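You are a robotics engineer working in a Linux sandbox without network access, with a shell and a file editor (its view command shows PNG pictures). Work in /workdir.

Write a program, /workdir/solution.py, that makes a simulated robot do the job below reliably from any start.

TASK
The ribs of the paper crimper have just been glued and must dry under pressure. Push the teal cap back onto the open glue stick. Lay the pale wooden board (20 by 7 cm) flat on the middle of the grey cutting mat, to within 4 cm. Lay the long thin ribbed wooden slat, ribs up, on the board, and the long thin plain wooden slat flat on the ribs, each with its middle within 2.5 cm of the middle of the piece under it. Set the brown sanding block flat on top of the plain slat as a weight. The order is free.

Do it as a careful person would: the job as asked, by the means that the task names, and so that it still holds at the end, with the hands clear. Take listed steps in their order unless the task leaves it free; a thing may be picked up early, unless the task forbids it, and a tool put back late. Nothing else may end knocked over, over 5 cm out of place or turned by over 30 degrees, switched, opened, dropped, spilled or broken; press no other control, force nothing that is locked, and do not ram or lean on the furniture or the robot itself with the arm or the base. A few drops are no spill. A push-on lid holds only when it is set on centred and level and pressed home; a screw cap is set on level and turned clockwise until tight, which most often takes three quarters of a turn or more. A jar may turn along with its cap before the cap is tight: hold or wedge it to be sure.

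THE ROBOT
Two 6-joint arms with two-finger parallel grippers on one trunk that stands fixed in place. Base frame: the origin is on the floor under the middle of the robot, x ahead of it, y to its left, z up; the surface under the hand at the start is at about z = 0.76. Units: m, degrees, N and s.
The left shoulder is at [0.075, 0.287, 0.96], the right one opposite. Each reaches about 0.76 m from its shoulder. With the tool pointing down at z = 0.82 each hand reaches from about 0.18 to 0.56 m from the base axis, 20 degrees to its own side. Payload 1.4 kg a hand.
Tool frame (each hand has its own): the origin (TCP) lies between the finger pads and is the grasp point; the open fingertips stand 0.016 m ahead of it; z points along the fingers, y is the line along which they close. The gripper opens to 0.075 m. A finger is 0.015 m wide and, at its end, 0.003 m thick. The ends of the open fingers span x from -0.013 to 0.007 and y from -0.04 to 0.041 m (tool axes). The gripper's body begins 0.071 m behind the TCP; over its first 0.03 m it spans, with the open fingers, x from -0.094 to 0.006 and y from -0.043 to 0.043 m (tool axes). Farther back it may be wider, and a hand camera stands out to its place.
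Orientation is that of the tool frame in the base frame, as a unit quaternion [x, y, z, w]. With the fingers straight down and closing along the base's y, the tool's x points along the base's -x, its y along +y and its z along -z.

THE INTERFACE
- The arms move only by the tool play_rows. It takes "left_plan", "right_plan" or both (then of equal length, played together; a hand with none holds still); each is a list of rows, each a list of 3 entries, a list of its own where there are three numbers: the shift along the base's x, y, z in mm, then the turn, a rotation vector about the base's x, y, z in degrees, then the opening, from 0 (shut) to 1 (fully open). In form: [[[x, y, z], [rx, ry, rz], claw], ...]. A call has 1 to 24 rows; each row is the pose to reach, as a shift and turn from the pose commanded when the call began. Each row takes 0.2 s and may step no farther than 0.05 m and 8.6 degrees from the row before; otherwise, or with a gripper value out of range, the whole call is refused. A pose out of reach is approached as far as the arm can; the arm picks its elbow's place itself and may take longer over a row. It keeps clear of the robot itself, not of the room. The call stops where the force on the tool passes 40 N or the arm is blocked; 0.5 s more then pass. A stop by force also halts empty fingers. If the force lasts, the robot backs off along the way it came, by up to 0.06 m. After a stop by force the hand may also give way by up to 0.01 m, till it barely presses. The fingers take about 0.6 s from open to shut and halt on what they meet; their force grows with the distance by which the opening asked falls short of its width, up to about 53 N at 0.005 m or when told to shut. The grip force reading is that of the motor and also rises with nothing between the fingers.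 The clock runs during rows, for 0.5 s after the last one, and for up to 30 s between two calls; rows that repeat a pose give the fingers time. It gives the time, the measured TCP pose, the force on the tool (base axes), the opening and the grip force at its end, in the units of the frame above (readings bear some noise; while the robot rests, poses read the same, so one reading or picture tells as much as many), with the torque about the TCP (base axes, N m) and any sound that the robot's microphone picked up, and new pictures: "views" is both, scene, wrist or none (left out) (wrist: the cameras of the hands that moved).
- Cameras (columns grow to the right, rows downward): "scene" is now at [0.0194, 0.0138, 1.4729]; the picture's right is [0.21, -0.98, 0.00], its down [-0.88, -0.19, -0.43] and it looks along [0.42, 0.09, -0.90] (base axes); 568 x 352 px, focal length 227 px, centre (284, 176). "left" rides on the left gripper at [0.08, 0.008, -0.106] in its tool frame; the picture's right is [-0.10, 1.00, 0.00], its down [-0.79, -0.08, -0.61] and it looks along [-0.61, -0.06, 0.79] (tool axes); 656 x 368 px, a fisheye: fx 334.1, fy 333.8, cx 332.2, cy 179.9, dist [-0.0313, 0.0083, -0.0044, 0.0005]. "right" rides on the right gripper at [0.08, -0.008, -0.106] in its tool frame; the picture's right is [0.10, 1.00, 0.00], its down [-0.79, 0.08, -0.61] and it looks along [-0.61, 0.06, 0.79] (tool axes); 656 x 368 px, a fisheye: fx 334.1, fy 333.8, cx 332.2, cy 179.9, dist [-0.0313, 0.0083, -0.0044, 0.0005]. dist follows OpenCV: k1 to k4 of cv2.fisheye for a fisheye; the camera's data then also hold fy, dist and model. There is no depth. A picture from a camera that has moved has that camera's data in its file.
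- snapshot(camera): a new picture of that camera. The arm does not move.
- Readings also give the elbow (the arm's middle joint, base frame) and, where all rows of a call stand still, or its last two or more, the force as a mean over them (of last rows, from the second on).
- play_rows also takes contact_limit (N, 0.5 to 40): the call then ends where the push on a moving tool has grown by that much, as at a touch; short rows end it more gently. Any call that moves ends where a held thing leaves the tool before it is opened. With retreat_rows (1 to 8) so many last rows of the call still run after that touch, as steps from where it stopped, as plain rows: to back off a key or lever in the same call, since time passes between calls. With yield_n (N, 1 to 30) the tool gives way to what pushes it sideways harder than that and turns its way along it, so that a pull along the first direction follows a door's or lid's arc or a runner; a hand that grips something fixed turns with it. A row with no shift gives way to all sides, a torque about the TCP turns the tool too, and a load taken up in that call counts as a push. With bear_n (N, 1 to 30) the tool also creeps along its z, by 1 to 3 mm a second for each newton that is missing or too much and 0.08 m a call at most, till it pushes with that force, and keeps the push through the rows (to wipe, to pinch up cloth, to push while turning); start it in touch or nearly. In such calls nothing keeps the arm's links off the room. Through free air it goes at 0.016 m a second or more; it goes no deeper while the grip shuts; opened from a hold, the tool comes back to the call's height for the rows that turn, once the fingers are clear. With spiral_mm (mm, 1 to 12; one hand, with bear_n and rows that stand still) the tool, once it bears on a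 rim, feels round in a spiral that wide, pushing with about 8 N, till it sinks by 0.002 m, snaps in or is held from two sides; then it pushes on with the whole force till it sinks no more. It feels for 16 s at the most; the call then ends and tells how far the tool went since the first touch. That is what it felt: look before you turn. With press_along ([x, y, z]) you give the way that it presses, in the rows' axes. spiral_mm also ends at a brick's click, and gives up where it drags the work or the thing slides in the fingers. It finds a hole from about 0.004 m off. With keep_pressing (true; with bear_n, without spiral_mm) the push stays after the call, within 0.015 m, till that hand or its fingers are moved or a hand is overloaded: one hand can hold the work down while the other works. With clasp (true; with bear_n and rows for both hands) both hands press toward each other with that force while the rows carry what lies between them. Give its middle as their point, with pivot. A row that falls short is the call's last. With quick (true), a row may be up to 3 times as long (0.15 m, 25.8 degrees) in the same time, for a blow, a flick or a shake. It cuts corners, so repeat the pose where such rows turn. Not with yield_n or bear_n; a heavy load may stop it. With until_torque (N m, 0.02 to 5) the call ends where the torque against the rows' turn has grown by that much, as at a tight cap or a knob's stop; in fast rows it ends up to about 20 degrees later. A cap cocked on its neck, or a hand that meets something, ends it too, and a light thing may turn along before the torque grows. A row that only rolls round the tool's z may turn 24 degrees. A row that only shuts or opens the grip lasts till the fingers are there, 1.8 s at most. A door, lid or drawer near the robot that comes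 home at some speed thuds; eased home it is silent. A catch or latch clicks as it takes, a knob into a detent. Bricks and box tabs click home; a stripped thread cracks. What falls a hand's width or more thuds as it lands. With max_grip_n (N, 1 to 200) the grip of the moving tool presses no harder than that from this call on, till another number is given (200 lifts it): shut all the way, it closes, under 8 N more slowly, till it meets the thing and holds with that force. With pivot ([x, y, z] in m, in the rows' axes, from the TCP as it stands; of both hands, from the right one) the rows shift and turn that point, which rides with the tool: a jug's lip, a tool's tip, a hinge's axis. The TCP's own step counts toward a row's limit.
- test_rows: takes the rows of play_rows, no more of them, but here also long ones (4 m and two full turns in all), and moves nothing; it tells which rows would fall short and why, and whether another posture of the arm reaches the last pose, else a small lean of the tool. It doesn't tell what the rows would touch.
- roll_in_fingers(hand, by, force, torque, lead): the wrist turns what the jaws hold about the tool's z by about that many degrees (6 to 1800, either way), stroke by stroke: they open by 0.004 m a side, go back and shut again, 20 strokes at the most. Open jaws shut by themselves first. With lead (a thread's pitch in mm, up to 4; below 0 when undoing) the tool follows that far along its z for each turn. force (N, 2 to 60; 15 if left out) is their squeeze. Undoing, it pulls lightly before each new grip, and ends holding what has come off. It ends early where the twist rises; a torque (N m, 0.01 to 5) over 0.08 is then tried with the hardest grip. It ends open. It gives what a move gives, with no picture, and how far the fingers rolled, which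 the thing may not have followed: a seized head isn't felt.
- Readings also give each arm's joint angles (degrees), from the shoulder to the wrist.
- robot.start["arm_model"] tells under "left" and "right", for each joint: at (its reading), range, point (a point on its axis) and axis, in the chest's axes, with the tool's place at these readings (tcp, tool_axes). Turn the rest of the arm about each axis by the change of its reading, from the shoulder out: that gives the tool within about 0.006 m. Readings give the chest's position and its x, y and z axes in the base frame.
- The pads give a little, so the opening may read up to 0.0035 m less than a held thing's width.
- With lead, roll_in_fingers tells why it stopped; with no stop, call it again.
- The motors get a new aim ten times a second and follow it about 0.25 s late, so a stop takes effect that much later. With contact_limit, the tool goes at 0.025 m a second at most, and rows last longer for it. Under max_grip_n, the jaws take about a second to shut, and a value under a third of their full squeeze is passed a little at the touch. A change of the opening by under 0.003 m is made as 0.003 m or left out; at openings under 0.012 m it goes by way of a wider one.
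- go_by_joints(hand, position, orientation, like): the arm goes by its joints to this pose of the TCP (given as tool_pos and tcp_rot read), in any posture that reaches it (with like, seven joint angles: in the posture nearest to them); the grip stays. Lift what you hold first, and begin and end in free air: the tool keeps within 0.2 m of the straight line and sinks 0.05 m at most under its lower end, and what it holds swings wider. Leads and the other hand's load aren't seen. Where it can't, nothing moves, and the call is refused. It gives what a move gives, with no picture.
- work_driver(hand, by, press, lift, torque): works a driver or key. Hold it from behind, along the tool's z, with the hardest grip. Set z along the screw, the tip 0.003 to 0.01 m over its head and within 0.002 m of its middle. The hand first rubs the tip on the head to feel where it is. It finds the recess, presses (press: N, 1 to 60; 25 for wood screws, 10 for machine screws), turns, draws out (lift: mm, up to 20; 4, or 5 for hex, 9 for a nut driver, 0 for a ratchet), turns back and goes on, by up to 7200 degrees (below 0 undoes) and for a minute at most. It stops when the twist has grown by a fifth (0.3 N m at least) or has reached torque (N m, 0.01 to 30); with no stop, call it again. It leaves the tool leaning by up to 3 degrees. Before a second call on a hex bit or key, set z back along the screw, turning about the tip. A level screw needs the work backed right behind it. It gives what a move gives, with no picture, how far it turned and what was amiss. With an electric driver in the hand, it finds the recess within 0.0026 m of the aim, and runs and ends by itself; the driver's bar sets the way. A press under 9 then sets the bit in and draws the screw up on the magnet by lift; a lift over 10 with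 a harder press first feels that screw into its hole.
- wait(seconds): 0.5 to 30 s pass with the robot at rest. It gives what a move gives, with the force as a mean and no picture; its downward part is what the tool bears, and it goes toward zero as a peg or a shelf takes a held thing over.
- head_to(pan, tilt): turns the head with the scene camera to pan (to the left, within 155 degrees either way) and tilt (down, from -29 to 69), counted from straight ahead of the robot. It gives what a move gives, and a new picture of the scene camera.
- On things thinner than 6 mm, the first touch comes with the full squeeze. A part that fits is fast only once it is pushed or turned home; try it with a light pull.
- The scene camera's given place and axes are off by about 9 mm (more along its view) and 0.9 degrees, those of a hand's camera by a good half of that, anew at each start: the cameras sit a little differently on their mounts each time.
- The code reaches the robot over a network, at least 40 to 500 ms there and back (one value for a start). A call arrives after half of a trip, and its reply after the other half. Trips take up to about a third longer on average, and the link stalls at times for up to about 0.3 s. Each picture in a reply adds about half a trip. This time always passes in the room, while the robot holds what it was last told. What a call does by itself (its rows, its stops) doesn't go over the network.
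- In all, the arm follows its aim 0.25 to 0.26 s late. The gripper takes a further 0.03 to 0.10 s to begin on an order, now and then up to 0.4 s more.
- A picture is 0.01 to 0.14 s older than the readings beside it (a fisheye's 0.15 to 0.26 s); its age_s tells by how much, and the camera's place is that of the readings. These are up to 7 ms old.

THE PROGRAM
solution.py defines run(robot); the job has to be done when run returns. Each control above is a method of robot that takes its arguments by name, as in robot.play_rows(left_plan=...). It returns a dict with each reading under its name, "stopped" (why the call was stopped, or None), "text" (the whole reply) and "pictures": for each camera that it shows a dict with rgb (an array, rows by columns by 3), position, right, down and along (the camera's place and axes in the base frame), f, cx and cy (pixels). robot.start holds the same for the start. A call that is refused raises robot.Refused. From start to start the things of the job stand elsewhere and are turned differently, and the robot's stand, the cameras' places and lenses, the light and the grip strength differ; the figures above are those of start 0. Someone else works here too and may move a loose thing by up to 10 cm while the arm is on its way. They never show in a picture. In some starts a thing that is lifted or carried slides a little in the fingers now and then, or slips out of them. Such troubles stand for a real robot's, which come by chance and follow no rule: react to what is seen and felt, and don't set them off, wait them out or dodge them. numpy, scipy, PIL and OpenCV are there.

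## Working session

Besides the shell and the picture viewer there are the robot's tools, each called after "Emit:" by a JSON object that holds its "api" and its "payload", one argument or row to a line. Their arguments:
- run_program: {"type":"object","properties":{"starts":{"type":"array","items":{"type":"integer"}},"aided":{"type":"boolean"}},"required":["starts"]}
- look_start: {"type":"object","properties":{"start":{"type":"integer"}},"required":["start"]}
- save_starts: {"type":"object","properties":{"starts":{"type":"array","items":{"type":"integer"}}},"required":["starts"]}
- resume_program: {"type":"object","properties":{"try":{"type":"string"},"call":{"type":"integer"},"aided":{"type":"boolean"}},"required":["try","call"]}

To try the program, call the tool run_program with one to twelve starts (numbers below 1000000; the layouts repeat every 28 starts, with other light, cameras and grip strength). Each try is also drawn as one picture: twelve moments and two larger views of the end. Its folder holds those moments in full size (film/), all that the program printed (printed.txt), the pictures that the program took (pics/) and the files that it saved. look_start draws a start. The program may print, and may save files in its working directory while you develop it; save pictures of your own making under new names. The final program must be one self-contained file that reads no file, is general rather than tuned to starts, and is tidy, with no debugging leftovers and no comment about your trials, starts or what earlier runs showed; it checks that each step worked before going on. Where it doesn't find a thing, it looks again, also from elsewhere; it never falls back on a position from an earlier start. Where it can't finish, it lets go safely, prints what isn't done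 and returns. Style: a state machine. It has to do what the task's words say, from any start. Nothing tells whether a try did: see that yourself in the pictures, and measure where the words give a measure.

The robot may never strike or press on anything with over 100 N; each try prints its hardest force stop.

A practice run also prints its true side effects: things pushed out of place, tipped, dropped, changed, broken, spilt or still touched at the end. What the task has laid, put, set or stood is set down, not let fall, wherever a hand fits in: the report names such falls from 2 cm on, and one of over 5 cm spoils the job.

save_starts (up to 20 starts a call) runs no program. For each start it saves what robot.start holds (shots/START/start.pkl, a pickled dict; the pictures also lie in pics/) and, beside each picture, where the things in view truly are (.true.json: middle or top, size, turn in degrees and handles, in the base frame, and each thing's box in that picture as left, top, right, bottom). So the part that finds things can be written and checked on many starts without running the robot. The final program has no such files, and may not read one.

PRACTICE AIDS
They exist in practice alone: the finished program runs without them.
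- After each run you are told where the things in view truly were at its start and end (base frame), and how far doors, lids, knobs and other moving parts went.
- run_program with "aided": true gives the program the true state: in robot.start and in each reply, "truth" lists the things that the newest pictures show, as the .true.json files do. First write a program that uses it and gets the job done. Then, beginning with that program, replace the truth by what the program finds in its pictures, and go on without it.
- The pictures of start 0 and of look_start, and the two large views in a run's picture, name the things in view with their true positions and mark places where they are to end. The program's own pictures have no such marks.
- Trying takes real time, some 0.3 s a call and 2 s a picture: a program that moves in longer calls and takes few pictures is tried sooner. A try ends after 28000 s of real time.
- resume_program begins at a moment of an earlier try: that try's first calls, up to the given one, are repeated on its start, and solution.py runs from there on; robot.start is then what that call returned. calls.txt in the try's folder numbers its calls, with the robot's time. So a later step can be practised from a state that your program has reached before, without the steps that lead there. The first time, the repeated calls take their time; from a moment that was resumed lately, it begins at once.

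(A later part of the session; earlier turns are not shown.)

```bash
cd /workdir && cat src/e_planning.py
```

```text
# ---------------------------------------------------------------- planning

HOVER = 0.04
SAFE_HEIGHT = 0.875
CARRY_GAP = 0.022
LEG_LENGTH = 0.13
CAP_TILT = 15
TILTS = (0, 8, 14, 20, 25, 30, 35, 40, 45)
PAD_MIDDLE = np.array([-0.001, 0, 0.01])
TIP_CORNERS = np.array([[7.1, 1.7, 12.9], [5.0, 0, 15.7], [-6.4, 0, 16.1]]) / 1000
TIP_SKIN = 0.0014
BOARD_TOLERANCE = 0.036
STICK_LEEWAY = 0.037
DETOUR_COST = 6.0
CLIMB_COST = 4.0


class Trouble(Exception):
    """A step did not work."""


@dataclass
class Body:
    """Points in the tool's frame, each with the room that it needs, and how far it sinks if a held thing slips."""

    points: np.ndarray
    margins: np.ndarray
    sags: np.ndarray = 0.0

    @staticmethod
    def of_hand(opening):
        z = np.array([16, 8, 0, -10, -20, -32, -45, -58, -70])
        back, thick = np.interp(-z, (-16, 23, 70), (-7, -36, -72)), np.interp(-z, (-16, 14, 58), (3, 7, 24))
        finger = np.concatenate([np.stack([7 + k * (back - 7), thick, z], 1) for k in (0, 0.5, 1)]) / 1000
        fingers = np.r_[on_finger(finger, 1, opening), on_finger(finger, -1, opening)]
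        housing = combinations(np.linspace(-0.094, 0.01, 5), np.linspace(-0.046, 0.046, 5), (-0.071, -0.105))
        camera = np.array([[0.05, 0, -0.125], [0.086, 0, -0.113]])
        return Body(np.r_[fingers, housing, camera],
                    np.r_[0.0055 - 0.08 * fingers[:, 2], np.full(len(housing), 0.014), 0.03, 0.032])

    def carrying(self, thing, held):
        cloud = held.apply(thing.cloud)
        return Body(np.r_[self.points, cloud], np.r_[self.margins, np.full(len(cloud), 0.01)],
                    np.r_[0 * self.margins, 0.5 * norm(cloud - PAD_MIDDLE)])


def tips_below(axes, opening):
    """How far the fingertips reach under the TCP."""
    tips = np.r_[on_finger(TIP_CORNERS, 1, opening), on_finger(TIP_CORNERS, -1, opening)]
    return TIP_SKIN - (axes[..., 2, :] @ tips.T).min(-1)


def ways_to_hold(thing, leaning):
    """Tool poses in the thing's frame, and how awkward each is."""
    reach = max(thing.length / 2 - (0.013 if thing.width < 0.03 else 0.035), 0)
    offsets = np.linspace(-reach, reach, 1 + 2 * round(reach / 0.015))
    yaws = np.arange(-180, 180, 15) if thing.round else (0, 180)
    steepest = np.degrees(np.arcsin(min((thing.height - 0.003) / thing.width, 0.33))) if leaning else 0
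    yaw, tilt, lean, offset = combinations(yaws, TILTS, np.unique(steepest * np.linspace(-1, 1, 7)), offsets).T
    axes = tool_axes(yaw, tilt, lean)
    places = offset[:, None] * X - axes @ PAD_MIDDLE
    places[:, 2] = np.where(lean == 0, thing.tips_at, 0.001) + tips_below(axes, thing.opening)
    droop = offset / (0.08 if thing.width < 0.03 else 0.2 * thing.length)
    return Pose(places, axes), droop ** 2 + ((tilt - 14) / 20) ** 2 + (lean / 8) ** 2


def rate(arm, tools, body, obstacles):
    """Cost of coming down to each tool pose; infinite where the arm or the hand doesn't get there."""
    spare = np.minimum(arm.joints_for(tools)[1], arm.joints_for(tools.shifted(HOVER * Z))[1])
    cost = np.full(spare.shape, np.inf)
    within = spare > 2
    points = tools[within].apply(body.points)
    room = np.full(points.shape[:-1], 1.0)
    for obstacle in [*obstacles, arm.platform()]:
        room = np.minimum(room, np.maximum(obstacle.gap(points), points[..., 2] - obstacle.top))
    room = (room - body.margins).min(-1)
    cost[within] = np.where(room > 0, (4 / spare[within]) ** 2 + 2 * np.maximum(1 - room / 0.012, 0), np.inf)
    return cost


def in_the_way(thing, others):
    return [other for other in others if other.name != thing.name and other.top > thing.bottom + 0.0025]


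@dataclass
class Transfer:
    """Which arm takes which thing how, and where it puts it."""

    arm: Arm
    thing: Thing
    grasp: Pose
    target: Pose
    cost: float


class Picks:
    """The ways in which the arms can take a thing where it lies; with no pose, anywhere."""

    def __init__(self, arms, thing, others, leaning=False):
        self.thing, self.hand = thing, Body.of_hand(thing.opening)
        grasps, awkward = ways_to_hold(thing, leaning)
        self.options = []
        for arm in arms:
            cost = awkward
            if thing.pose is not None:
                cost = cost + rate(arm, thing.pose @ grasps, self.hand, in_the_way(thing, others))
            if np.isfinite(cost).any():
                self.options.append((arm, grasps[np.isfinite(cost)], cost[np.isfinite(cost)]))

    def to(self, target, others):
        """The transfers to the target, cheapest first."""
        placed = self.thing.at(target)
        obstacles = in_the_way(placed, others)
        if any(placed.gap_to(obstacle) < 0.01 for obstacle in obstacles):
            return []
        transfers = []
        for (arm, grasps, cost), flip in itertools.product(self.options, (0,) if placed.round else (0, 180)):
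            pose = target.turned(Z, flip)
            cost = cost + rate(arm, pose @ grasps, self.hand, obstacles)
            transfers += [Transfer(arm, self.thing, grasps[k], pose, cost[k]) for k in np.argsort(cost)[:3] if cost[k] < np.inf]
        return sorted(transfers, key=lambda transfer: transfer.cost)

    def cost_to(self, target, others):
        return min((transfer.cost for transfer in self.to(target, others)), default=np.inf)


def capping_transfers(arms, cap, stick, others):
    """Transfers of the cap to its seat; the cap's own turn is free."""
    picks, transfers = Picks(arms, cap, others), []
    seats = Pose(stick.pose.p + SEAT * Z, turn(Z, np.arange(-180, 180, 15)))
    for arm, grasps, costs in picks.options:
        for k in np.argsort(costs)[:60]:
            tools = seats @ grasps[k]
            tipped = seats @ tipped_cap(grasps[k], CAP_TILT) @ grasps[k]
            cost = costs[k] + sum(rate(arm, poses, picks.hand, []) for poses in (tools, tools.shifted(-0.05 * Z), tipped))
            cost += (wrap(tool_angles(grasps[k].R)[0] + seats.yaw - bearing(stick.pose.p - arm.base)) / 25) ** 2
            if cost.min() < np.inf:
                transfers.append(Transfer(arm, cap, grasps[k], seats[cost.argmin()], cost.min()))
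    return sorted(transfers, key=lambda transfer: transfer.cost)


def tipped_cap(grasp, degrees):
    """The cap's own turn about the middle of its rim when the hand is tilted farther."""
    return Pose(np.zeros(3), turn(grasp.R[:, 1], -degrees))


def stack_on(board_pose):
    """The four pieces as they are to lie."""
    bottoms = np.cumsum([0] + [thing.height for thing in STACK])
    return [thing.at(board_pose.shifted(bottom * Z)) for thing, bottom in zip(STACK, bottoms)]


def lane(board_pose):
    """The room that the stack needs."""
    return replace(BOARD, length=RIBBED.length + 0.01, width=BOARD.width + 0.03, pose=board_pose)


def stick_spots(mat, stick, home, board, loose):
    """Where the glue stick might stand while the stack is built, with the cost of taking it there and home."""
    along, across = board.R[:, 0], board.R[:, 1] * np.sign((home - board.p) @ board.R[:, 1])
    spots = [(0.0, stick)]
    shifts = [(1, STICK_LEEWAY * across)] + [(2, 0.12 * across + ahead * along) for ahead in (0, -0.07, 0.07)]
    for transfers, shift in shifts:
        standing = stick.at(Pose(home + shift, stick.pose.R))
        if on_mat(mat, standing.pose.p, 0.015) and all(standing.gap_to(thing) > 0.01 for thing in loose):
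            spots.append((transfers * DETOUR_COST, standing))
    room_at_home = lane(board).gap(home + STICK_LEEWAY * across) > 0.005
    return spots[:3] if room_at_home else []


def plan_layout(arms, mat, scene, level, stick_home):
    """Where the board is to lie and where the glue stick is to stand, so that all that is left can be stacked."""
    stick = scene[STICK.name]
    boards = [(0.0, scene[BOARD.name].pose, level)] if level else []
    if level < 2:
        shifts = [np.zeros(3), *(radius * heading(angle) for radius in (0.014, 0.026) for angle in range(0, 360, 45))]
        boards += [(DETOUR_COST * level + (norm(shift) / 0.022) ** 2 + (yaw / 60) ** 2, Pose(mat.p + shift, turn(Z, yaw)), 0)
                   for shift in shifts for yaw in range(-90, 90, 10)]
    layouts = []
    for cost, board, done in boards:
        cost += DETOUR_COST / 2 * sum(lane(board).gap_to(scene[thing.name]) < 0 for thing in STACK[max(done, 1):])
        layouts += [(cost + more, board, done, standing)
                    for more, standing in stick_spots(mat, stick, stick_home, board, [scene[thing.name] for thing in STACK])]
    direct = [Picks(arms, scene[thing.name], [stick]) for thing in STACK]
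    regrasped = [Picks(arms, thing, []) for thing in STACK]
    least = [min([DETOUR_COST] + [cost.min() for _, _, cost in picks.options]) for picks in direct]
    rated, bound = [], np.inf
    for cost, board, done, standing in sorted(layouts, key=lambda layout: layout[0]):
        cost, obstacle, moves = cost + sum(least[done:]), [replace(standing, length=0.031, width=0.031)], []
        for k, placed in list(enumerate(stack_on(board)))[done:]:
            if cost < bound:
                transfers = direct[k].to(placed.pose, obstacle)
                step = transfers[0].cost if transfers else np.inf
                if step > DETOUR_COST + least[k]:
                    step = min(step, DETOUR_COST + least[k] + regrasped[k].cost_to(placed.pose, obstacle))
                cost += step - least[k]
                moves += transfers[:1]
        if cost < bound:
            rated.append((cost, board, standing, moves))
            bound = min(bound, cost + CLIMB_COST)
    best, best_cost = None, np.inf
    for cost, board, standing, moves in sorted(rated, key=lambda layout: layout[0])[:30]:
        for move in moves:
            if cost < best_cost and climbs(move, standing, mat):
                cost += CLIMB_COST
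        if cost < best_cost:
            best, best_cost = (board, standing), cost
    if best is None:
        raise Trouble("there is no way to build the stack")
    return best


def climbs(transfer, stick, mat):
    """Whether the thing would have to be carried over the glue stick."""
    way, cost = carrying_route(transfer, transfer.thing.pose @ transfer.grasp, transfer.target @ transfer.grasp, [stick], mat)
    return cost == np.inf or (way @ transfer.grasp.inverse()).p[:, 2].max() > MAT_TOP + 0.07


def homing_transfers(arms, stick, home, others):
    """Transfers that take the glue stick back to where it stood, or as near as there is room."""
    picks, transfers = Picks(arms, stick, others), []
    for radius, angle in [(0, 0), *combinations((0.02, STICK_LEEWAY), range(0, 360, 30))]:
        target = Pose(home + radius * heading(angle), stick.pose.R)
        transfers += [replace(transfer, cost=transfer.cost + radius / 0.03) for transfer in picks.to(target, others)[:1]]
    return sorted(transfers, key=lambda transfer: transfer.cost)


def parking_transfers(arms, mat, thing, others, board):
    """Transfers to free spots on the mat from which the thing can go onto the stack later."""
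    final = next(placed for placed in stack_on(board) if placed.name == thing.name)
    stick = [other for other in others if other.name == STICK.name]
    picks = Picks(arms, thing, others, leaning=True)
    spots = []
    for x, y, yaw in combinations(*(np.arange(0.04 - half, half - 0.03, 0.03) for half in MAT_HALF), range(0, 180, 15)):
        spot = mat @ level_pose(x, y, 0, yaw)
        spots.append((apart(spot, thing.pose) / 0.15 + abs(wrap(spot.yaw - thing.pose.yaw, 180)) / 90, thing.at(spot)))
    neighbours = [other for other in others if other.name != thing.name] + ([] if thing.name == BOARD.name else [lane(board)])
    transfers, tried = [], 0
    for effort, parked in sorted(spots, key=lambda spot: spot[0]):
        overhang = (abs(mat.inverse().apply(parked.pose.apply(parked.corners))[:, :2]) - MAT_HALF).max()
        if overhang > thing.length / 8 or any(parked.gap_to(other) < 0.02 for other in neighbours):
            continue
        there = picks.to(parked.pose, others)
        onward = Picks(arms, parked, others).cost_to(final.pose, stick) if there else np.inf
        transfers += [replace(transfer, cost=transfer.cost + effort + min(onward, 50)) for transfer in there[:1]]
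        tried += 1 if onward == np.inf else 8
        if tried > 400:
            break
    return sorted(transfers, key=lambda transfer: transfer.cost)


def route(arm, start, goal, body, obstacles, floor, mat):
    """A low, short and free way between two tool poses, by one point between; with its cost.

    The poses begin and end straight over `start` and `goal`, as high as is needed there.
    """
    first, last = (np.r_[pose.p, tool_angles(pose.R)] for pose in (start, goal))
    for end in (first, last):
        swing = bearing(end[:3] - arm.base)
        end[3] = swing + wrap(end[3] - swing)
    asides = [np.zeros(3), *(radius * heading(angle) for radius in (0.06, 0.12, 0.19) for angle in range(0, 360, 45))]
    vias = (first + last) / 2 + np.array([[*aside, yaw, tilt, 0] for aside in asides
                                          for yaw, tilt in ((0, 0), (25, 0), (-25, 0), (50, 0), (-50, 0), (0, 12))])[:, None]
    u = np.linspace(0, 1, 16)[:, None]
    ways = np.concatenate([first + u * (vias - first), vias + u[1:] * (last - vias)], 1)
    poses = Pose(ways[..., :3], tool_axes(*np.moveaxis(ways[..., 3:], -1, 0)))
    points = poses.apply(body.points)
    travel = np.cumsum(norm(np.diff(points, axis=1, prepend=points[:, :1])).max(-1), 1)
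    margins = body.margins + np.minimum(0.3 * np.minimum(travel, travel[:, -1:] - travel), 0.012)[..., None]
    needed = np.full(margins.shape, floor)
    for obstacle in [*obstacles, arm.platform()]:
        over = obstacle.top + np.maximum(CARRY_GAP, body.margins) + body.sags * (obstacle.name == STICK.name)
        needed = np.where(obstacle.gap(points) < margins, np.maximum(needed, over), needed)
    heights = poses.p[..., 2] + np.maximum(needed - points[..., 2], 0).max(-1)
    ramps = 1.5 * np.maximum(abs(travel[:, :, None] - travel[:, None]) - 0.015, 0)
    heights = (heights[:, None] - ramps).max(-1)
    heights = np.minimum(np.maximum.accumulate(heights, 1), np.maximum.accumulate(heights[:, ::-1], 1)[:, ::-1])
    poses = Pose(np.dstack([poses.p[..., :2], heights]), poses.R)
    costs = 30 * (heights - ways[..., 2]).max(1) + 3 * travel[:, -1]
    if mat is not None:
        costs += 10 * np.maximum(abs(mat.inverse().apply(points)[..., :2]) - MAT_HALF, 0).max((2, 3)).mean(1)
    spare = arm.joints_for(poses)[1]
    costs[spare.min(1) < min(0.5, arm.joints_for(start)[1] - 0.5)] = np.inf
    return poses[costs.argmin()], costs.min()


def carrying_route(transfer, start, goal, others, mat):
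    body = Body.of_hand(transfer.thing.width).carrying(transfer.thing, transfer.grasp.inverse())
    obstacles = [other for other in others if other.name != transfer.thing.name]
    return route(transfer.arm, start, goal, body, obstacles, MAT_TOP + CARRY_GAP, mat)


def legs(start, way, thing):
    """The way in stretches after each of which the thing in the hand is worth another look."""
    steps = way.minus(Pose(np.r_[[start.p], way.p[:-1]], np.r_[[start.R], way.R[:-1]]))
    travel = np.cumsum(norm(steps[:, :3]) + np.radians(norm(steps[:, 3:])) * thing.length / 4)
    leg = (0.999 * travel / (travel[-1] + 1e-9) * np.ceil(travel[-1] / LEG_LENGTH)).astype(int)
    return [way[leg == k] for k in np.unique(leg)]


def easiest(transfers, others, mat):
    """The transfer that is best with its way counted in; None if none has a way."""
    best, best_cost = None, np.inf
    for k, transfer in enumerate(transfers[:16]):
        if best is None or (k < 6 and transfer.cost < best_cost - 2):
            start, goal = transfer.thing.pose @ transfer.grasp, transfer.target @ transfer.grasp
            cost = transfer.cost + carrying_route(transfer, start, goal, others, mat)[1]
            if cost < best_cost:
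                best, best_cost = transfer, cost
    return best


def viewpoint(arm, point, yaw):
    """A pose high over all things from which the hand's camera sees the point well; None if there is none."""
    swing = wrap(bearing(point - arm.base) - yaw)
    turned, tilt, distance = combinations((0, 0.5, 1), range(0, 41, 5), np.arange(0.24, 0.5, 0.02)).T
    axes = tool_axes(yaw + turned * swing, tilt)
    sight = arm.mount.R @ turn(X, 13) @ Z
    poses = Pose(point - rotate(axes, arm.mount.p + distance[:, None] * sight), axes)
    fits = (arm.joints_for(poses)[1] > 4) & (poses.p[:, 2] > SAFE_HEIGHT + 0.02)
    costs = np.where(fits, distance / 0.04 + tilt / 20 + turned * abs(swing) / 30, np.inf)
    return poses[costs.argmin()] if fits.any() else None


def lookouts(mat):
    """Points for the hands to look at: the two sides of the mat, its middle, and all round it."""
    rings = ((0.12, (0, 180)), (0.03, (0, 180)), (0.24, range(0, 360, 45)))
    return [mat.apply(radius * heading(angle)) for radius, angles in rings for angle in angles]


def seated_grasp(thing, tool, planned):
    """The tool's pose in the thing's frame once the shut pads have squared and centred the thing."""
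    measured = thing.pose.inverse() @ tool
    yaw, _, lean = tool_angles(planned.R)
    axes = tool_axes(yaw, tool_angles(measured.R)[1], lean)
    across = heading(yaw + 90)
    return Pose(measured.p - across * (across @ (measured.p + axes @ PAD_MIDDLE)), axes)


def unswung(thing, grasp, first):
    """The grasp by which to lay a thing down; a flat one that has swung far in the fingers levels itself as it lands."""
    swing = to_rotvec(first.R.T @ grasp.R)[1]
    pads = Pose(PAD_MIDDLE, np.eye(3))
    return grasp if thing.round else grasp @ pads.turned(Y, np.clip(swing, -4, 4) - swing) @ pads.inverse()


def displacement(before, after):
    """How far the ends of a thing have moved."""
    askew = 0 if before.round else norm(np.cross(before.pose.R[:, 0], after.pose.R[:, 0]))
    return norm(before.pose.p - after.pose.p) + askew * before.length / 2


def stacked(scene, mat):
    """How many pieces lie as they should, from the board up."""
    if BOARD.name not in scene or apart(scene[BOARD.name].pose, mat) > BOARD_TOLERANCE or scene[BOARD.name].bottom > MAT_TOP + 0.001:
        return 0
    for level, (aside, askew) in enumerate(((0.012, 10), (0.005, 2.5), (0.0065, 15)), 1):
        if STACK[level].name not in scene:
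            return level
        offset = place_on(scene, level).inverse() @ scene[STACK[level].name].pose
        if (abs(offset.p) > (0.016, aside, 0.001)).any() or abs(wrap(offset.yaw, 180)) > askew:
            return level
    return len(STACK)


def place_on(scene, level):
    """Where the piece of this level belongs, on the pieces as they lie."""
    under = scene[STACK[level - 1].name]
    place = under.pose.shifted(under.height * Z)
    if STACK[level] is BLOCK:
        across = place.R[:, 1]
        place = place.shifted(0.6 * across * (across @ (scene[RIBBED.name].pose.p - place.p)))
    return place
```

```bash
cd /workdir && cat src/g_0finding.py src/g_sight.py; cat mk_dev.sh mk_final.sh dev/tracer.py dev/o.sh
```

```text
# ---------------------------------------------------------------- finding things

STICK_FOOT, RIB_PITCH = 0.0155, 0.0065
HUES = (WOOD, RIBS, CORK, TEAL, PURPLE)
ROUNDING = {CORK: 0.004, TEAL: 0.0006, PURPLE: 0.001}
# How far a held thing may be off: along the pads, across them and down, its swing and its turn.
FIRM_HOLD, LOOSE_HOLD = (0.0012, 0.0006, 0.0008, 0.6, 0.5), (0.003, 0.0006, 0.005, 3.0, 0.5)
LABEL = Thing("label", 0.025, 0.025, SEAT - STICK_FOOT, TEAL, pose=level_pose(0, 0, STICK_FOOT, 0))
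GLUE = Thing("glue", 0.0176, 0.0176, TIP - NECK, PURPLE, pose=level_pose(0, 0, NECK, 0))
RIB = Thing("rib", 0.248, 0.0028, 0.001, RIBS)


def coloured_parts(thing):
    """The parts of a thing that have one hue, in its own frame."""
    if thing.hue is RIBS:
        return [RIB.at(level_pose(0, k * RIB_PITCH, 0.003, 0)) for k in (-1, 0, 1)]
    if thing.hue is PURPLE:
        return [LABEL, GLUE]
    if thing.name == STICK.name:
        return [replace(LABEL, height=thing.height - STICK_FOOT)]
    return [thing.at(level_pose(0, 0, 0, 0))]


def outline(thing, eye):
    """Marks on the edges that show from the eye, in the thing's frame: points, tangents, weights, hues."""
    marks = []
    for part in coloured_parts(thing):
        rounding = ROUNDING.get(part.hue, 0.0)
        corners = part.pose.apply(part.corners * [*(1 - rounding / part.half), 0] + rounding * Z)
        sides, up = np.roll(corners, -1, 0) - corners, (part.height - 2 * rounding) * Z
        facing = (np.cross(sides, Z) * (eye - corners)).sum(1) > 0
        top_glares = part.hue is TEAL and part is not LABEL and eye[2] - part.top < 0.55 * norm(eye[:2])
        edges = []
        for corner, side, faces, faced in zip(corners, sides, facing, np.roll(facing, 1)):
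            between_ribs = part.hue is RIBS and side[0] != 0 and abs(corner[1]) < RIB_PITCH
            if faces and part.height > 0.004:
                edges.append((corner, side, 0.45 if part.hue is WOOD else 1))
            if part.hue in (WOOD, RIBS) or not (faces or top_glares or part is LABEL):
                edges.append((corner + up, side, 0.45 if between_ribs else 1))
            if faces and top_glares:
                edges.append((corner + up + side, -side, 1))
            if faces != faced and part.height > 0.015:
                edges.append((corner + up * faces, -up if faces else up, 1))
        for start, edge, weight in edges:
            count = max(1, round(norm(edge) / (0.008 if norm(edge) > 0.15 else 0.004)))
            points = start + edge * (np.arange(count)[:, None] + 0.5) / count
            points += rounding * unit(np.cross(points - eye, edge))
            marks += [(point, unit(edge), weight, HUES.index(part.hue)) for point in points]
    return tuple(np.array(column) for column in zip(*marks))


def in_plain_view(view, points, others):
    """Which points show, and not from so far and low that nothing can be made out."""
    eye = view.pose.p
    plain = view.shows(view.project(points)) & (norm(points - eye) < 0.17 + 1.4 * (eye[2] - MAT_TOP))
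    plain[plain] = ~covered(eye, points[plain], others, 0.003)
    return plain


def edge_response(view, scan, hue):
    """How well each place on the scan lines fits an edge with this hue on its inner side."""
    if hue is RIBS:
        return np.sqrt(np.maximum(-scan.rise(scan.read(view.red)), 0) / 0.018)
    likeness = scan.read(view.likeness(hue))
    outside = 0 if hue is WOOD else scan.at(likeness, 4)
    gate = np.clip((scan.at(likeness, -4) - outside) / 0.3, 0, 1)
    contrasts = scan.read(view.contrasts)
    level = np.percentile(contrasts[..., 0], 75, axis=1, keepdims=True) + 30
    return np.sqrt(gate * norm(scan.rise(contrasts)) / level / 0.06)


def fit_thing(view, thing, pose_at, spreads, others):
    """Fits a thing's outline; pose_at gives its pose for a state whose numbers have these spreads."""
    eye = view.pose.p

    def marks_at(x, radius):
        pose = pose_at(x)
        local, tangents, weights, hues = outline(thing, pose.inverse().apply(eye))
        points, tangents = pose.apply(local), tangents @ pose.R.T
        _, normals, scale = image_normals(view, points, tangents, unit(np.cross(points - eye, tangents)))
        blends_in = covered(eye, 2 * points - eye, [other for other in others if other.hue is thing.hue is WOOD], 0.002)
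        usable = in_plain_view(view, points, others) & ((weights > 0.5) | (scale > 0.8))
        weights = np.where(blends_in, 0.45, weights)

        def respond(scan):
            return sum((hues[usable, None] == k) * edge_response(view, scan, HUES[k]) for k in np.unique(hues[usable]))

        return Marks(lambda y: view.project(pose_at(y).apply(local[usable])), normals[usable], respond, weights[usable])

    return fit_edges(view, marks_at, np.diag(np.square(spreads)), 1e-2 * np.array(spreads))


def slid(thing, x):
    """A lying thing's pose after a shift along and across itself and a turn."""
    return thing.pose @ level_pose(x[0], x[1], 0, x[2])


def fit_lying(view, thing, others, spread=0.004):
    if thing.hue is RIBS and view.grain(thing.pose.p) > 0.0026:
        thing = replace(thing, hue=WOOD)
    turn_spread = 1e-3 if thing.round else np.degrees(spread / (thing.length / 2))
    return fit_thing(view, thing, lambda x: slid(thing, x), (spread * (2 if thing.slat else 1), spread, turn_spread), others)


def fit_held(view, thing, tool, grasp, others):
    """The tool's pose in the frame of the thing that it holds, which may have slid or swung between the pads."""
    ahead = unit(np.cross(tool.R[:, 1], Z))
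    pads = Pose(tool.apply(PAD_MIDDLE), np.array([ahead, tool.R[:, 1], np.cross(ahead, tool.R[:, 1])]).T)
    held = pads.inverse() @ tool @ grasp.inverse()

    def fitted(spreads, sunk=0.0, swung=0.0):
        def pose_at(x):
            return pads @ Pose(x[:3] - sunk * Z, from_rotvec([0, x[3] + swung, x[4]])) @ held

        fit = fit_thing(view, thing, pose_at, spreads, others)
        return fit, pose_at(fit.x).inverse() @ tool

    best, found = fitted(FIRM_HOLD)
    if best.share < 0.95:
        least = best.support + best.bonus + 0.1 * best.agreeing + 6
        sinkings = np.arange(0, min(thing.height, 0.025), 0.011)
        swings = (0,) if thing.round else (0, -9, 9, -18, 18, -28, 28) if thing.slat else (0, -8, 8)
        for fit, slipped in (fitted(LOOSE_HOLD, *slip) for slip in combinations(sinkings, swings)):
            risen = (tool @ slipped.inverse()).p[2] - (pads @ held).p[2]
            if fit.support + fit.bonus > least and risen < 0.003:
                best, found, least = fit, slipped, fit.support + fit.bonus
    return found if best.support + best.bonus > 0 else grasp


def has_its_hue(view, thing, others):
    """Whether what shows of a flat thing's top has the right colour; the ribs make a slat browner."""
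    points = thing.pose.apply(combinations(np.linspace(-0.75, 0.75, 21), np.linspace(-0.5, 0.5, 5), [1]) * [*thing.half, thing.height])
    pixels = view.project(points[in_plain_view(view, points, others)])
    if thing.round or len(pixels) < 15:
        return True
    if not thing.slat:
        return view.sample(view.likeness(thing.hue), pixels).mean() > 0.5
    brown = view.sample(view.red - 0.2 * (view.blue - WOOD[2]), pixels).mean()
    return (brown > np.interp(view.grain(thing.pose.p), (0.0015, 0.003), (0.045, 0.02))) == (thing.hue is RIBS)


def stands_out(colours, size):
    """How clearly each pixel differs from its surroundings; a lamp's glare on the table does not."""
    around = cv2.medianBlur(colours.astype(np.uint8), size).astype(np.float32)
    return np.clip(norm(colours - around) / (norm(around) + 30) / 0.05, 0, 1)


def candidates(view, guess, reach, turns, others, step=0.003):
    """The likeliest places of a thing at the guess's height, within reach and so many degrees of it."""
    half = guess.length / 2 + 0.018
    layers = [(part.hue, part.bottom + part.height * share) for part in coloured_parts(guess) for share in (0.3, 0.6, 0.9)]
    margins = np.array([half, min(half, guess.width / 2 + 0.018 + half * np.sin(np.radians(turns)))])
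    evidence = 0
    for hue, height in layers if guess.round else [(guess.hue, 0.7 * guess.height)]:
        points = plane_grid(guess.pose.shifted(height * Z), *(reach + margins), step)
        pixels = view.project(points)
        likeness = view.sample(view.likeness(hue), pixels)
        if guess.slat:
            likeness *= stands_out(view.sample(view.rgb, pixels), 1 + 2 * round(1.5 * guess.width / step))
        evidence = evidence + (likeness - np.float32(0.3)) * in_plain_view(view, points, others)
    if evidence.max() < 0.15:
        return []
    scores, yaws = [], [0] if guess.round else np.arange(-turns, turns, np.degrees(0.008 / half))
    spots = plane_grid(level_pose(0, 0, 0, 0), *margins, step)
    for yaw in yaws:
        gap = guess.at(level_pose(0, 0, 0, yaw)).gap(spots)
        inside, around = gap < -(0.005 if guess.round else 0.002), (gap > 0.004) & (gap < 0.016)
        template = inside / inside.sum() - (0.3 if guess.round else 0.7) * around / around.sum()
        scores.append(cv2.matchTemplate(evidence, template.astype(np.float32), cv2.TM_CCORR))
    scores, turned = np.max(scores, 0), np.argmax(scores, 0)
    rows, columns = np.array(template.shape) // 2
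    places, found = points[rows:-rows, columns:-columns], []
    while len(found) < 4 and scores.max() > 0.15:
        best = np.unravel_index(scores.argmax(), scores.shape)
        found.append(guess.at(level_pose(*places[best][:2], guess.bottom, guess.pose.yaw + yaws[turned[best]])))
        scores[replace(found[-1], length=guess.length * (2 if guess.slat else 1)).gap(places) < 0.008] = -np.inf
    return found


# ---------------------------------------------------------------- keeping track

HEAD_POSES = ((0, 58), (-12, 52), (12, 64), (12, 48), (-12, 66))
WORK_REACH, MOVE_REACH = 0.36, 0.13
BLIND_ZONE = replace(PLATFORM, length=PLATFORM.length + 0.06)


@dataclass
class Sighting:
    """A guess at a thing's place, and how the picture bears it out."""

    guess: Thing
    fit: Fit

    @staticmethod
    def of(view, guess, others):
        return Sighting(guess, fit_lying(view, guess, others))

    @property
    def support(self):
        """The fit's support, counted in as many marks as it takes to know the thing."""
        return self.fit.support / (11 + 60 * self.guess.length)

    @property
    def thing(self):
        return self.guess.at(slid(self.guess, self.fit.x))

    @property
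    def clear(self):
        """Whether most of the outline shows, with an end, without which it might lie anywhere along its length."""
        along = np.sqrt(np.linalg.inv(self.fit.information + np.eye(3))[0, 0])
        return along < 0.004 and self.fit.share > (0.55 if self.guess.hue is CORK else 0.73)

    def blended(self, view):
        """Between the guess and the fit; the nearer the camera, the more the fit counts."""
        scale = np.array([1, 1, np.degrees(2 / self.guess.length)])
        known = np.diag((0.0015 * scale) ** 2)
        noise = np.diag((0.0005 * (view.grain(self.guess.pose.p) / 0.0006) ** 2 * scale) ** 2)
        noise += np.linalg.inv(self.fit.information + np.diag((1 / scale) ** 2))
        precision = np.linalg.inv(known + noise)
        step = self.fit.x if self.fit.x @ precision @ self.fit.x > 9 else known @ precision @ self.fit.x
        return self.guess.at(slid(self.guess, step))


class Sight:
    """What the pictures have shown of the mat and the things."""

    def __init__(self, driver):
        self.driver = driver
        self.mat = None
        self.scene, self.whites = {}, {}
        self.doubted = set(KINDS)
        self.capped = False

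    def missing(self):
        return sorted(self.doubted)

    def things(self, held=None):
        return list({**self.scene, held.name: held}.values() if held else self.scene.values())

    def note_capped(self):
        self.capped = True
        self.doubted.discard(CAP.name)
        del self.scene[CAP.name]

    def note_placed(self, thing):
        self.scene[thing.name] = thing
        self.doubted.discard(thing.name)

    def note_lost(self, thing):
        """The thing has left the hand at this pose, and may lie under it."""
        fallen = thing.at(level_pose(*thing.pose.p[:2], MAT_TOP, thing.pose.yaw))
        self.scene[thing.name] = resting(fallen, self.mat, [other for other in self.things() if other.name != thing.name])
        self.doubted.add(thing.name)

    def survey(self):
        """Looks with the head, from more sides while something is missing."""
        for pan, tilt in HEAD_POSES:
            view = View(self.driver.robot.head_to(pan=pan, tilt=tilt)["pictures"]["scene"])
            if self.place_head(view):
                self.balance(view, "scene", self.things())
                self.update(view)
                if not self.missing():
                    break
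        if self.mat is None:
            raise Trouble("the cutting mat is not found")

    def place_head(self, view):
        mat = self.mat or find_mat(view)
        fit = register(view, mat, HEAD_DOUBT, self.things(), search=True)
        if fit.agreeing < 80 or fit.share < 0.6:
            return False
        self.mat, view.pose = mat, view.pose.nudged(fit.x)
        return True

    def hand_view(self, arm, held=None):
        """A picture of the hand's camera, placed by the mat in it."""
        self.driver.settle()
        view = View(self.driver.robot.snapshot(camera=arm.name)["pictures"][arm.name])
        if held is None and arm.finger_fits < 4:
            arm.fit_fingers(view)
        arm.hide_hand(view)
        if arm.finger_fits:
            arm.learn(view, self.mat, self.things(held))
        self.balance(view, arm.name, self.things(held))
        return view

    def look(self, arm):
        view = self.hand_view(arm)
        if arm.calibrated:
            self.update(view)

    def look_in_hand(self, arm, thing, grasp):
        """Looks with a hand that holds the thing; gives the tool's pose in the thing's frame."""
        view = self.hand_view(arm, thing.at(arm.pose @ grasp.inverse()))
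        tool = view.pose @ arm.camera_in_tool().inverse()
        grasp = fit_held(view, thing, tool, grasp, [other for other in self.things() if other.name != thing.name])
        self.update(view, thing.at(tool @ grasp.inverse()))
        return grasp

    def balance(self, view, camera, things):
        white = mat_white(view, self.mat, things)
        if white is not None:
            self.whites[camera] = white
        view.balance(self.whites.get(camera, np.ones(3)))

    def update(self, view, held=None):
        """Checks each thing against the picture, and seeks those that are not where they were."""
        for kind in (STICK, CAP, BLOCK, BOARD, PLAIN, RIBBED):
            if (held and held.name == kind.name) or (kind is CAP and self.capped):
                continue
            others = [BLIND_ZONE, *(thing for thing in self.things(held) if thing.name != kind.name)]
            found = self.locate(view, OPEN_STICK if kind is STICK and not self.capped else kind, others)
            if found:
                self.note_placed(kind.at(found.pose))
            else:
                self.doubted.add(kind.name)

    def locate(self, view, kind, others):
        """The thing where the picture shows it, or where it was if that can't be seen; None if it is gone."""
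        last = kind.at(self.scene[kind.name].pose if kind.name in self.scene else self.mat)
        sure = kind.name not in self.doubted
        best = kept = Sighting.of(view, last, others)
        borne_out = kept.fit.share > 0.6 if kind.round else kept.support > 1 and kept.fit.share > 0.93
        if not (sure and borne_out):
            guesses = candidates(view, last, MOVE_REACH, 20, others)
            if not sure:
                guesses += candidates(view, kind.at(self.mat), WORK_REACH, 90, others)
            least = max(1, 1.05 * kept.support + 0.2) if sure else 1
            for sighting in (Sighting.of(view, resting(guess, self.mat, others), others) for guess in guesses):
                if sighting.support > least and sighting.clear and has_its_hue(view, sighting.thing, others):
                    best, least = sighting, sighting.support
        if best is not kept:
            turned = 0 if kind.round else wrap(best.thing.pose.yaw - last.pose.yaw, 180)
            return kind.at(level_pose(*best.thing.pose.p, last.pose.yaw + turned))
        if kept.support < -0.5 and kept.fit.share < 0.35 or not (sure or kind.name in self.scene and kept.support > 1 and kept.clear):
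            return None
        return kept.blended(view) if kept.fit.share > 0.55 and kept.fit.agreeing >= 12 else last


cd /workdir; cat src/*.py dev/tracer.py > solution.py; python3 -m py_compile solution.py
cd /workdir; cat src/*.py > solution.py; python3 -m py_compile solution.py


# ======================= development only
import pickle,time
np.set_printoptions(precision=3,suppress=True,linewidth=200)
NAMES={'scrap board':BOARD,'three-rib crimper slat':RIBBED,'spare slat':PLAIN,'sanding block':BLOCK,'glue stick':STICK,'glue stick cap':CAP}
OUT=open('out.txt','w'); LOG=[]; STATE=['']; TRUTH={}; LASTPIC={}; JOB=[]; CLOCK=[0,0]
def say(*a): print(*a,file=OUT,flush=True)
class Spy:
    def __init__(s,robot):
        s.r=robot; s.start=robot.start; s.Refused=robot.Refused; s.note(robot.start)
    def note(s,r):
        s.fresh=[t['name'] for t in r.get('truth') or [] if 'centre' in t and 'size' in t]
        TRUTH.update({t['name']:t for t in r.get('truth') or [] if 'centre' in t and 'size' in t})
        LASTPIC.update(r.get('pictures') or {}); CLOCK[0]=r.get('time_s',CLOCK[0])
    def __getattr__(s,n):
        def call(**k):
            CLOCK[1]+=1; r=getattr(s.r,n)(**k); s.note(r); return r
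        return call
def _true(name,S):
    k=next(k for k,v in NAMES.items() if v.name==name)
    if k not in TRUTH or 'cutting mat' not in TRUTH: return None
    t,m=TRUTH[k],TRUTH['cutting mat']; tm=level_pose(*m['centre'][:2],MAT_TOP,m['yaw'])
    return S.mat@level_pose(0,0,0,round((tm.yaw-S.mat.yaw)/180)*180)@tm.inverse()@level_pose(*t['centre'],t['yaw']),t.get('tilt',0)
def _err(th,S):
    r=_true(th.name,S)
    if r is None: return None
    c=th.pose.apply([0,0,(.089 if th.name==STICK.name else th.height)/2]); ax=np.eye(3) if th.round else r[0].R
    return np.r_[(c-r[0].p)@ax*1e3,0 if th.round else wrap(th.pose.yaw-r[0].yaw,180),r[1]]
def _wrap():
    for st in State:
        n=st.name.lower()
        if hasattr(Job,n):
            def w(self,f=getattr(Job,n),n=n):
                STATE[0]=n; t0=time.time(); JOB[:]=[self]
                try: r=f(self)
                except Exception as e: say('!!',n,repr(e),'call',CLOCK[1]); raise
                if n=='decide' and r is State.APPROACH:
                    t=self.transfer; a=tool_angles(t.grasp.R)
                    say(f'== {t.thing.name} {t.arm.name} tilt {a[1]:.0f} lean {a[2]:.0f} off {t.grasp.p[0]*np.cos(np.radians(a[0]))*1e3:.0f} cost {t.cost:.1f}',t.thing.pose.p,'%.0f'%t.thing.pose.yaw,'->',t.target.p,'%.0f'%t.target.yaw,'%.0fs'%(time.time()-t0),'t=%.0f call %d'%tuple(CLOCK))
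                if n=='approach' and r is State.DECIDE: say('   disturbed',[(t.name,round(displacement(t,self.scene[t.name])*1e3)) for t in self.moved()])
                if n=='release':
                    t=self.transfer; e=_err(t.thing.at(t.target),self.sight)
                    if e is not None: say('   placed (target-true)',e.round(1))
                return r
            setattr(Job,n,w)
    def entry(S,cam,view,held,arm):
        pic=dict(LASTPIC[cam]); pic['rgb']=cv2.imencode('.png',np.asarray(pic['rgb'],np.uint8))[1].tobytes()
        e=dict(tag=STATE[0],cam=cam,pic=pic,T=dict(TRUTH),pose=(view.pose.p,view.pose.R),capped=S.capped,mat=(S.mat.p,S.mat.R),call=CLOCK[1],
               scene={n:(t.pose.p,t.pose.R) for n,t in S.scene.items()},doubted=set(S.doubted),hidden=np.packbits(view.hidden>.5),whites=dict(S.whites),held=None)
        if arm:
            c=arm.camera_in_tool(); e.update(tool=(arm.pose.p,arm.pose.R),mount=(c.p,c.R),opening=arm.opening,joints=arm.joints)
            if held: g=JOB[0].transfer.grasp; e['held']=(held.name,g.p,g.R); e['exact']=True
        LOG.append(e); return len(LOG)-1
    NOTE=['']
    f3=Arm.learn
    def learn(self,view,mat,things):
        p0=self.pose; f=f3(self,view,mat,things); j=self.pose.minus(p0)
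        NOTE[0]=f'{f.agreeing}/{f.expected} j{norm(j[:3])*1e3:.1f}'; return f
    Arm.learn=learn
    f4=Sight.hand_view
    def hv(self,arm,held=None):
        v=f4(self,arm,held); v.k=entry(self,arm.name,v,held,arm); v.cam=arm.name
        if not arm.calibrated: say('   look',v.k,arm.name[0],'uncalibrated',NOTE[0])
        return v
    Sight.hand_view=hv
    f6=Sight.place_head
    def ph(self,view):
        ok=f6(self,view); NOTE[0]=''
        if self.mat is not None: view.k=entry(self,'scene',view,None,None); view.cam='scene'
        if not ok: say('   head not placed')
        return ok
    Sight.place_head=ph
    f5=Sight.update
    def up(self,view,held=None):
        before=dict(self.scene); f5(self,view,held); o=[]; j=JOB[0]
        for n,t in self.scene.items():
            if held and n==held.name: t=held
            elif n in before and displacement(before[n],t)>.006: o.append(f'~{n[:6]}{displacement(before[n],t)*1e3:.0f}')
            e=_err(t,self); cur=j.transfer and j.transfer.thing.name==n
            if e is not None and (cur or (abs(e)>[10,6,3.5,3,3]).any()): o.append(f'{"*" if cur else ""}{n[:6]}{e.round(1 if cur else 0)}')
        if held: o.append('op%.1f'%(j.transfer.arm.opening*1e3))
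        say('   look',view.k,view.cam[0],STATE[0][:5],NOTE[0],*o,self.missing() or '')
    Sight.update=up
    f0=Driver.touch_down
    def td(self,arm,goal,deepest):
        r=f0(self,arm,goal,deepest); say('   touch',((arm.pose.p-goal.p)@turn(Z,tool_angles(goal.R)[0])*1e3).round(1),'aim depth %.1f'%((arm.true_pose(arm.aim).p[2]-goal.p[2])*1e3),'F',arm.force); return r
    Driver.touch_down=td
    f2=Driver.press
    def pr(self,arm,pose,more):
        f2(self,arm,pose,more); say('   press',((arm.pose.p-pose.p)@turn(Z,tool_angles(pose.R)[0])*1e3).round(1),(arm.aim-arm.joints).round(1)[1:4],'F',arm.force)
    Driver.press=pr
    f1=Driver.read
    def rd(self,reply):
        f1(self,reply)
        if reply.get('heard') or reply.get('stopped'): say('   HEARD/STOP',STATE[0],reply.get('heard'),reply.get('stopped'),reply['time_s'],[a.force for a in self.arms],[a.opening for a in self.arms])
    Driver.read=rd
_wrap()
def run(robot):
    try: Job(Spy(robot)).run()
    finally: pickle.dump(LOG,open('log.pkl','wb')); say('end t=%.0f call %d'%tuple(CLOCK))
# o.sh run from to : lines of out.txt
sed -n "${2:-1},${3:-9999}p" /workdir/runs/$1/out.txt | sed 's/  */ /g; s/array(//g' | cut -c1-230
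```

```bash
cd /workdir && sh mk_dev.sh && cp -r src old/src_ctx5
```

```text
(no output)
```

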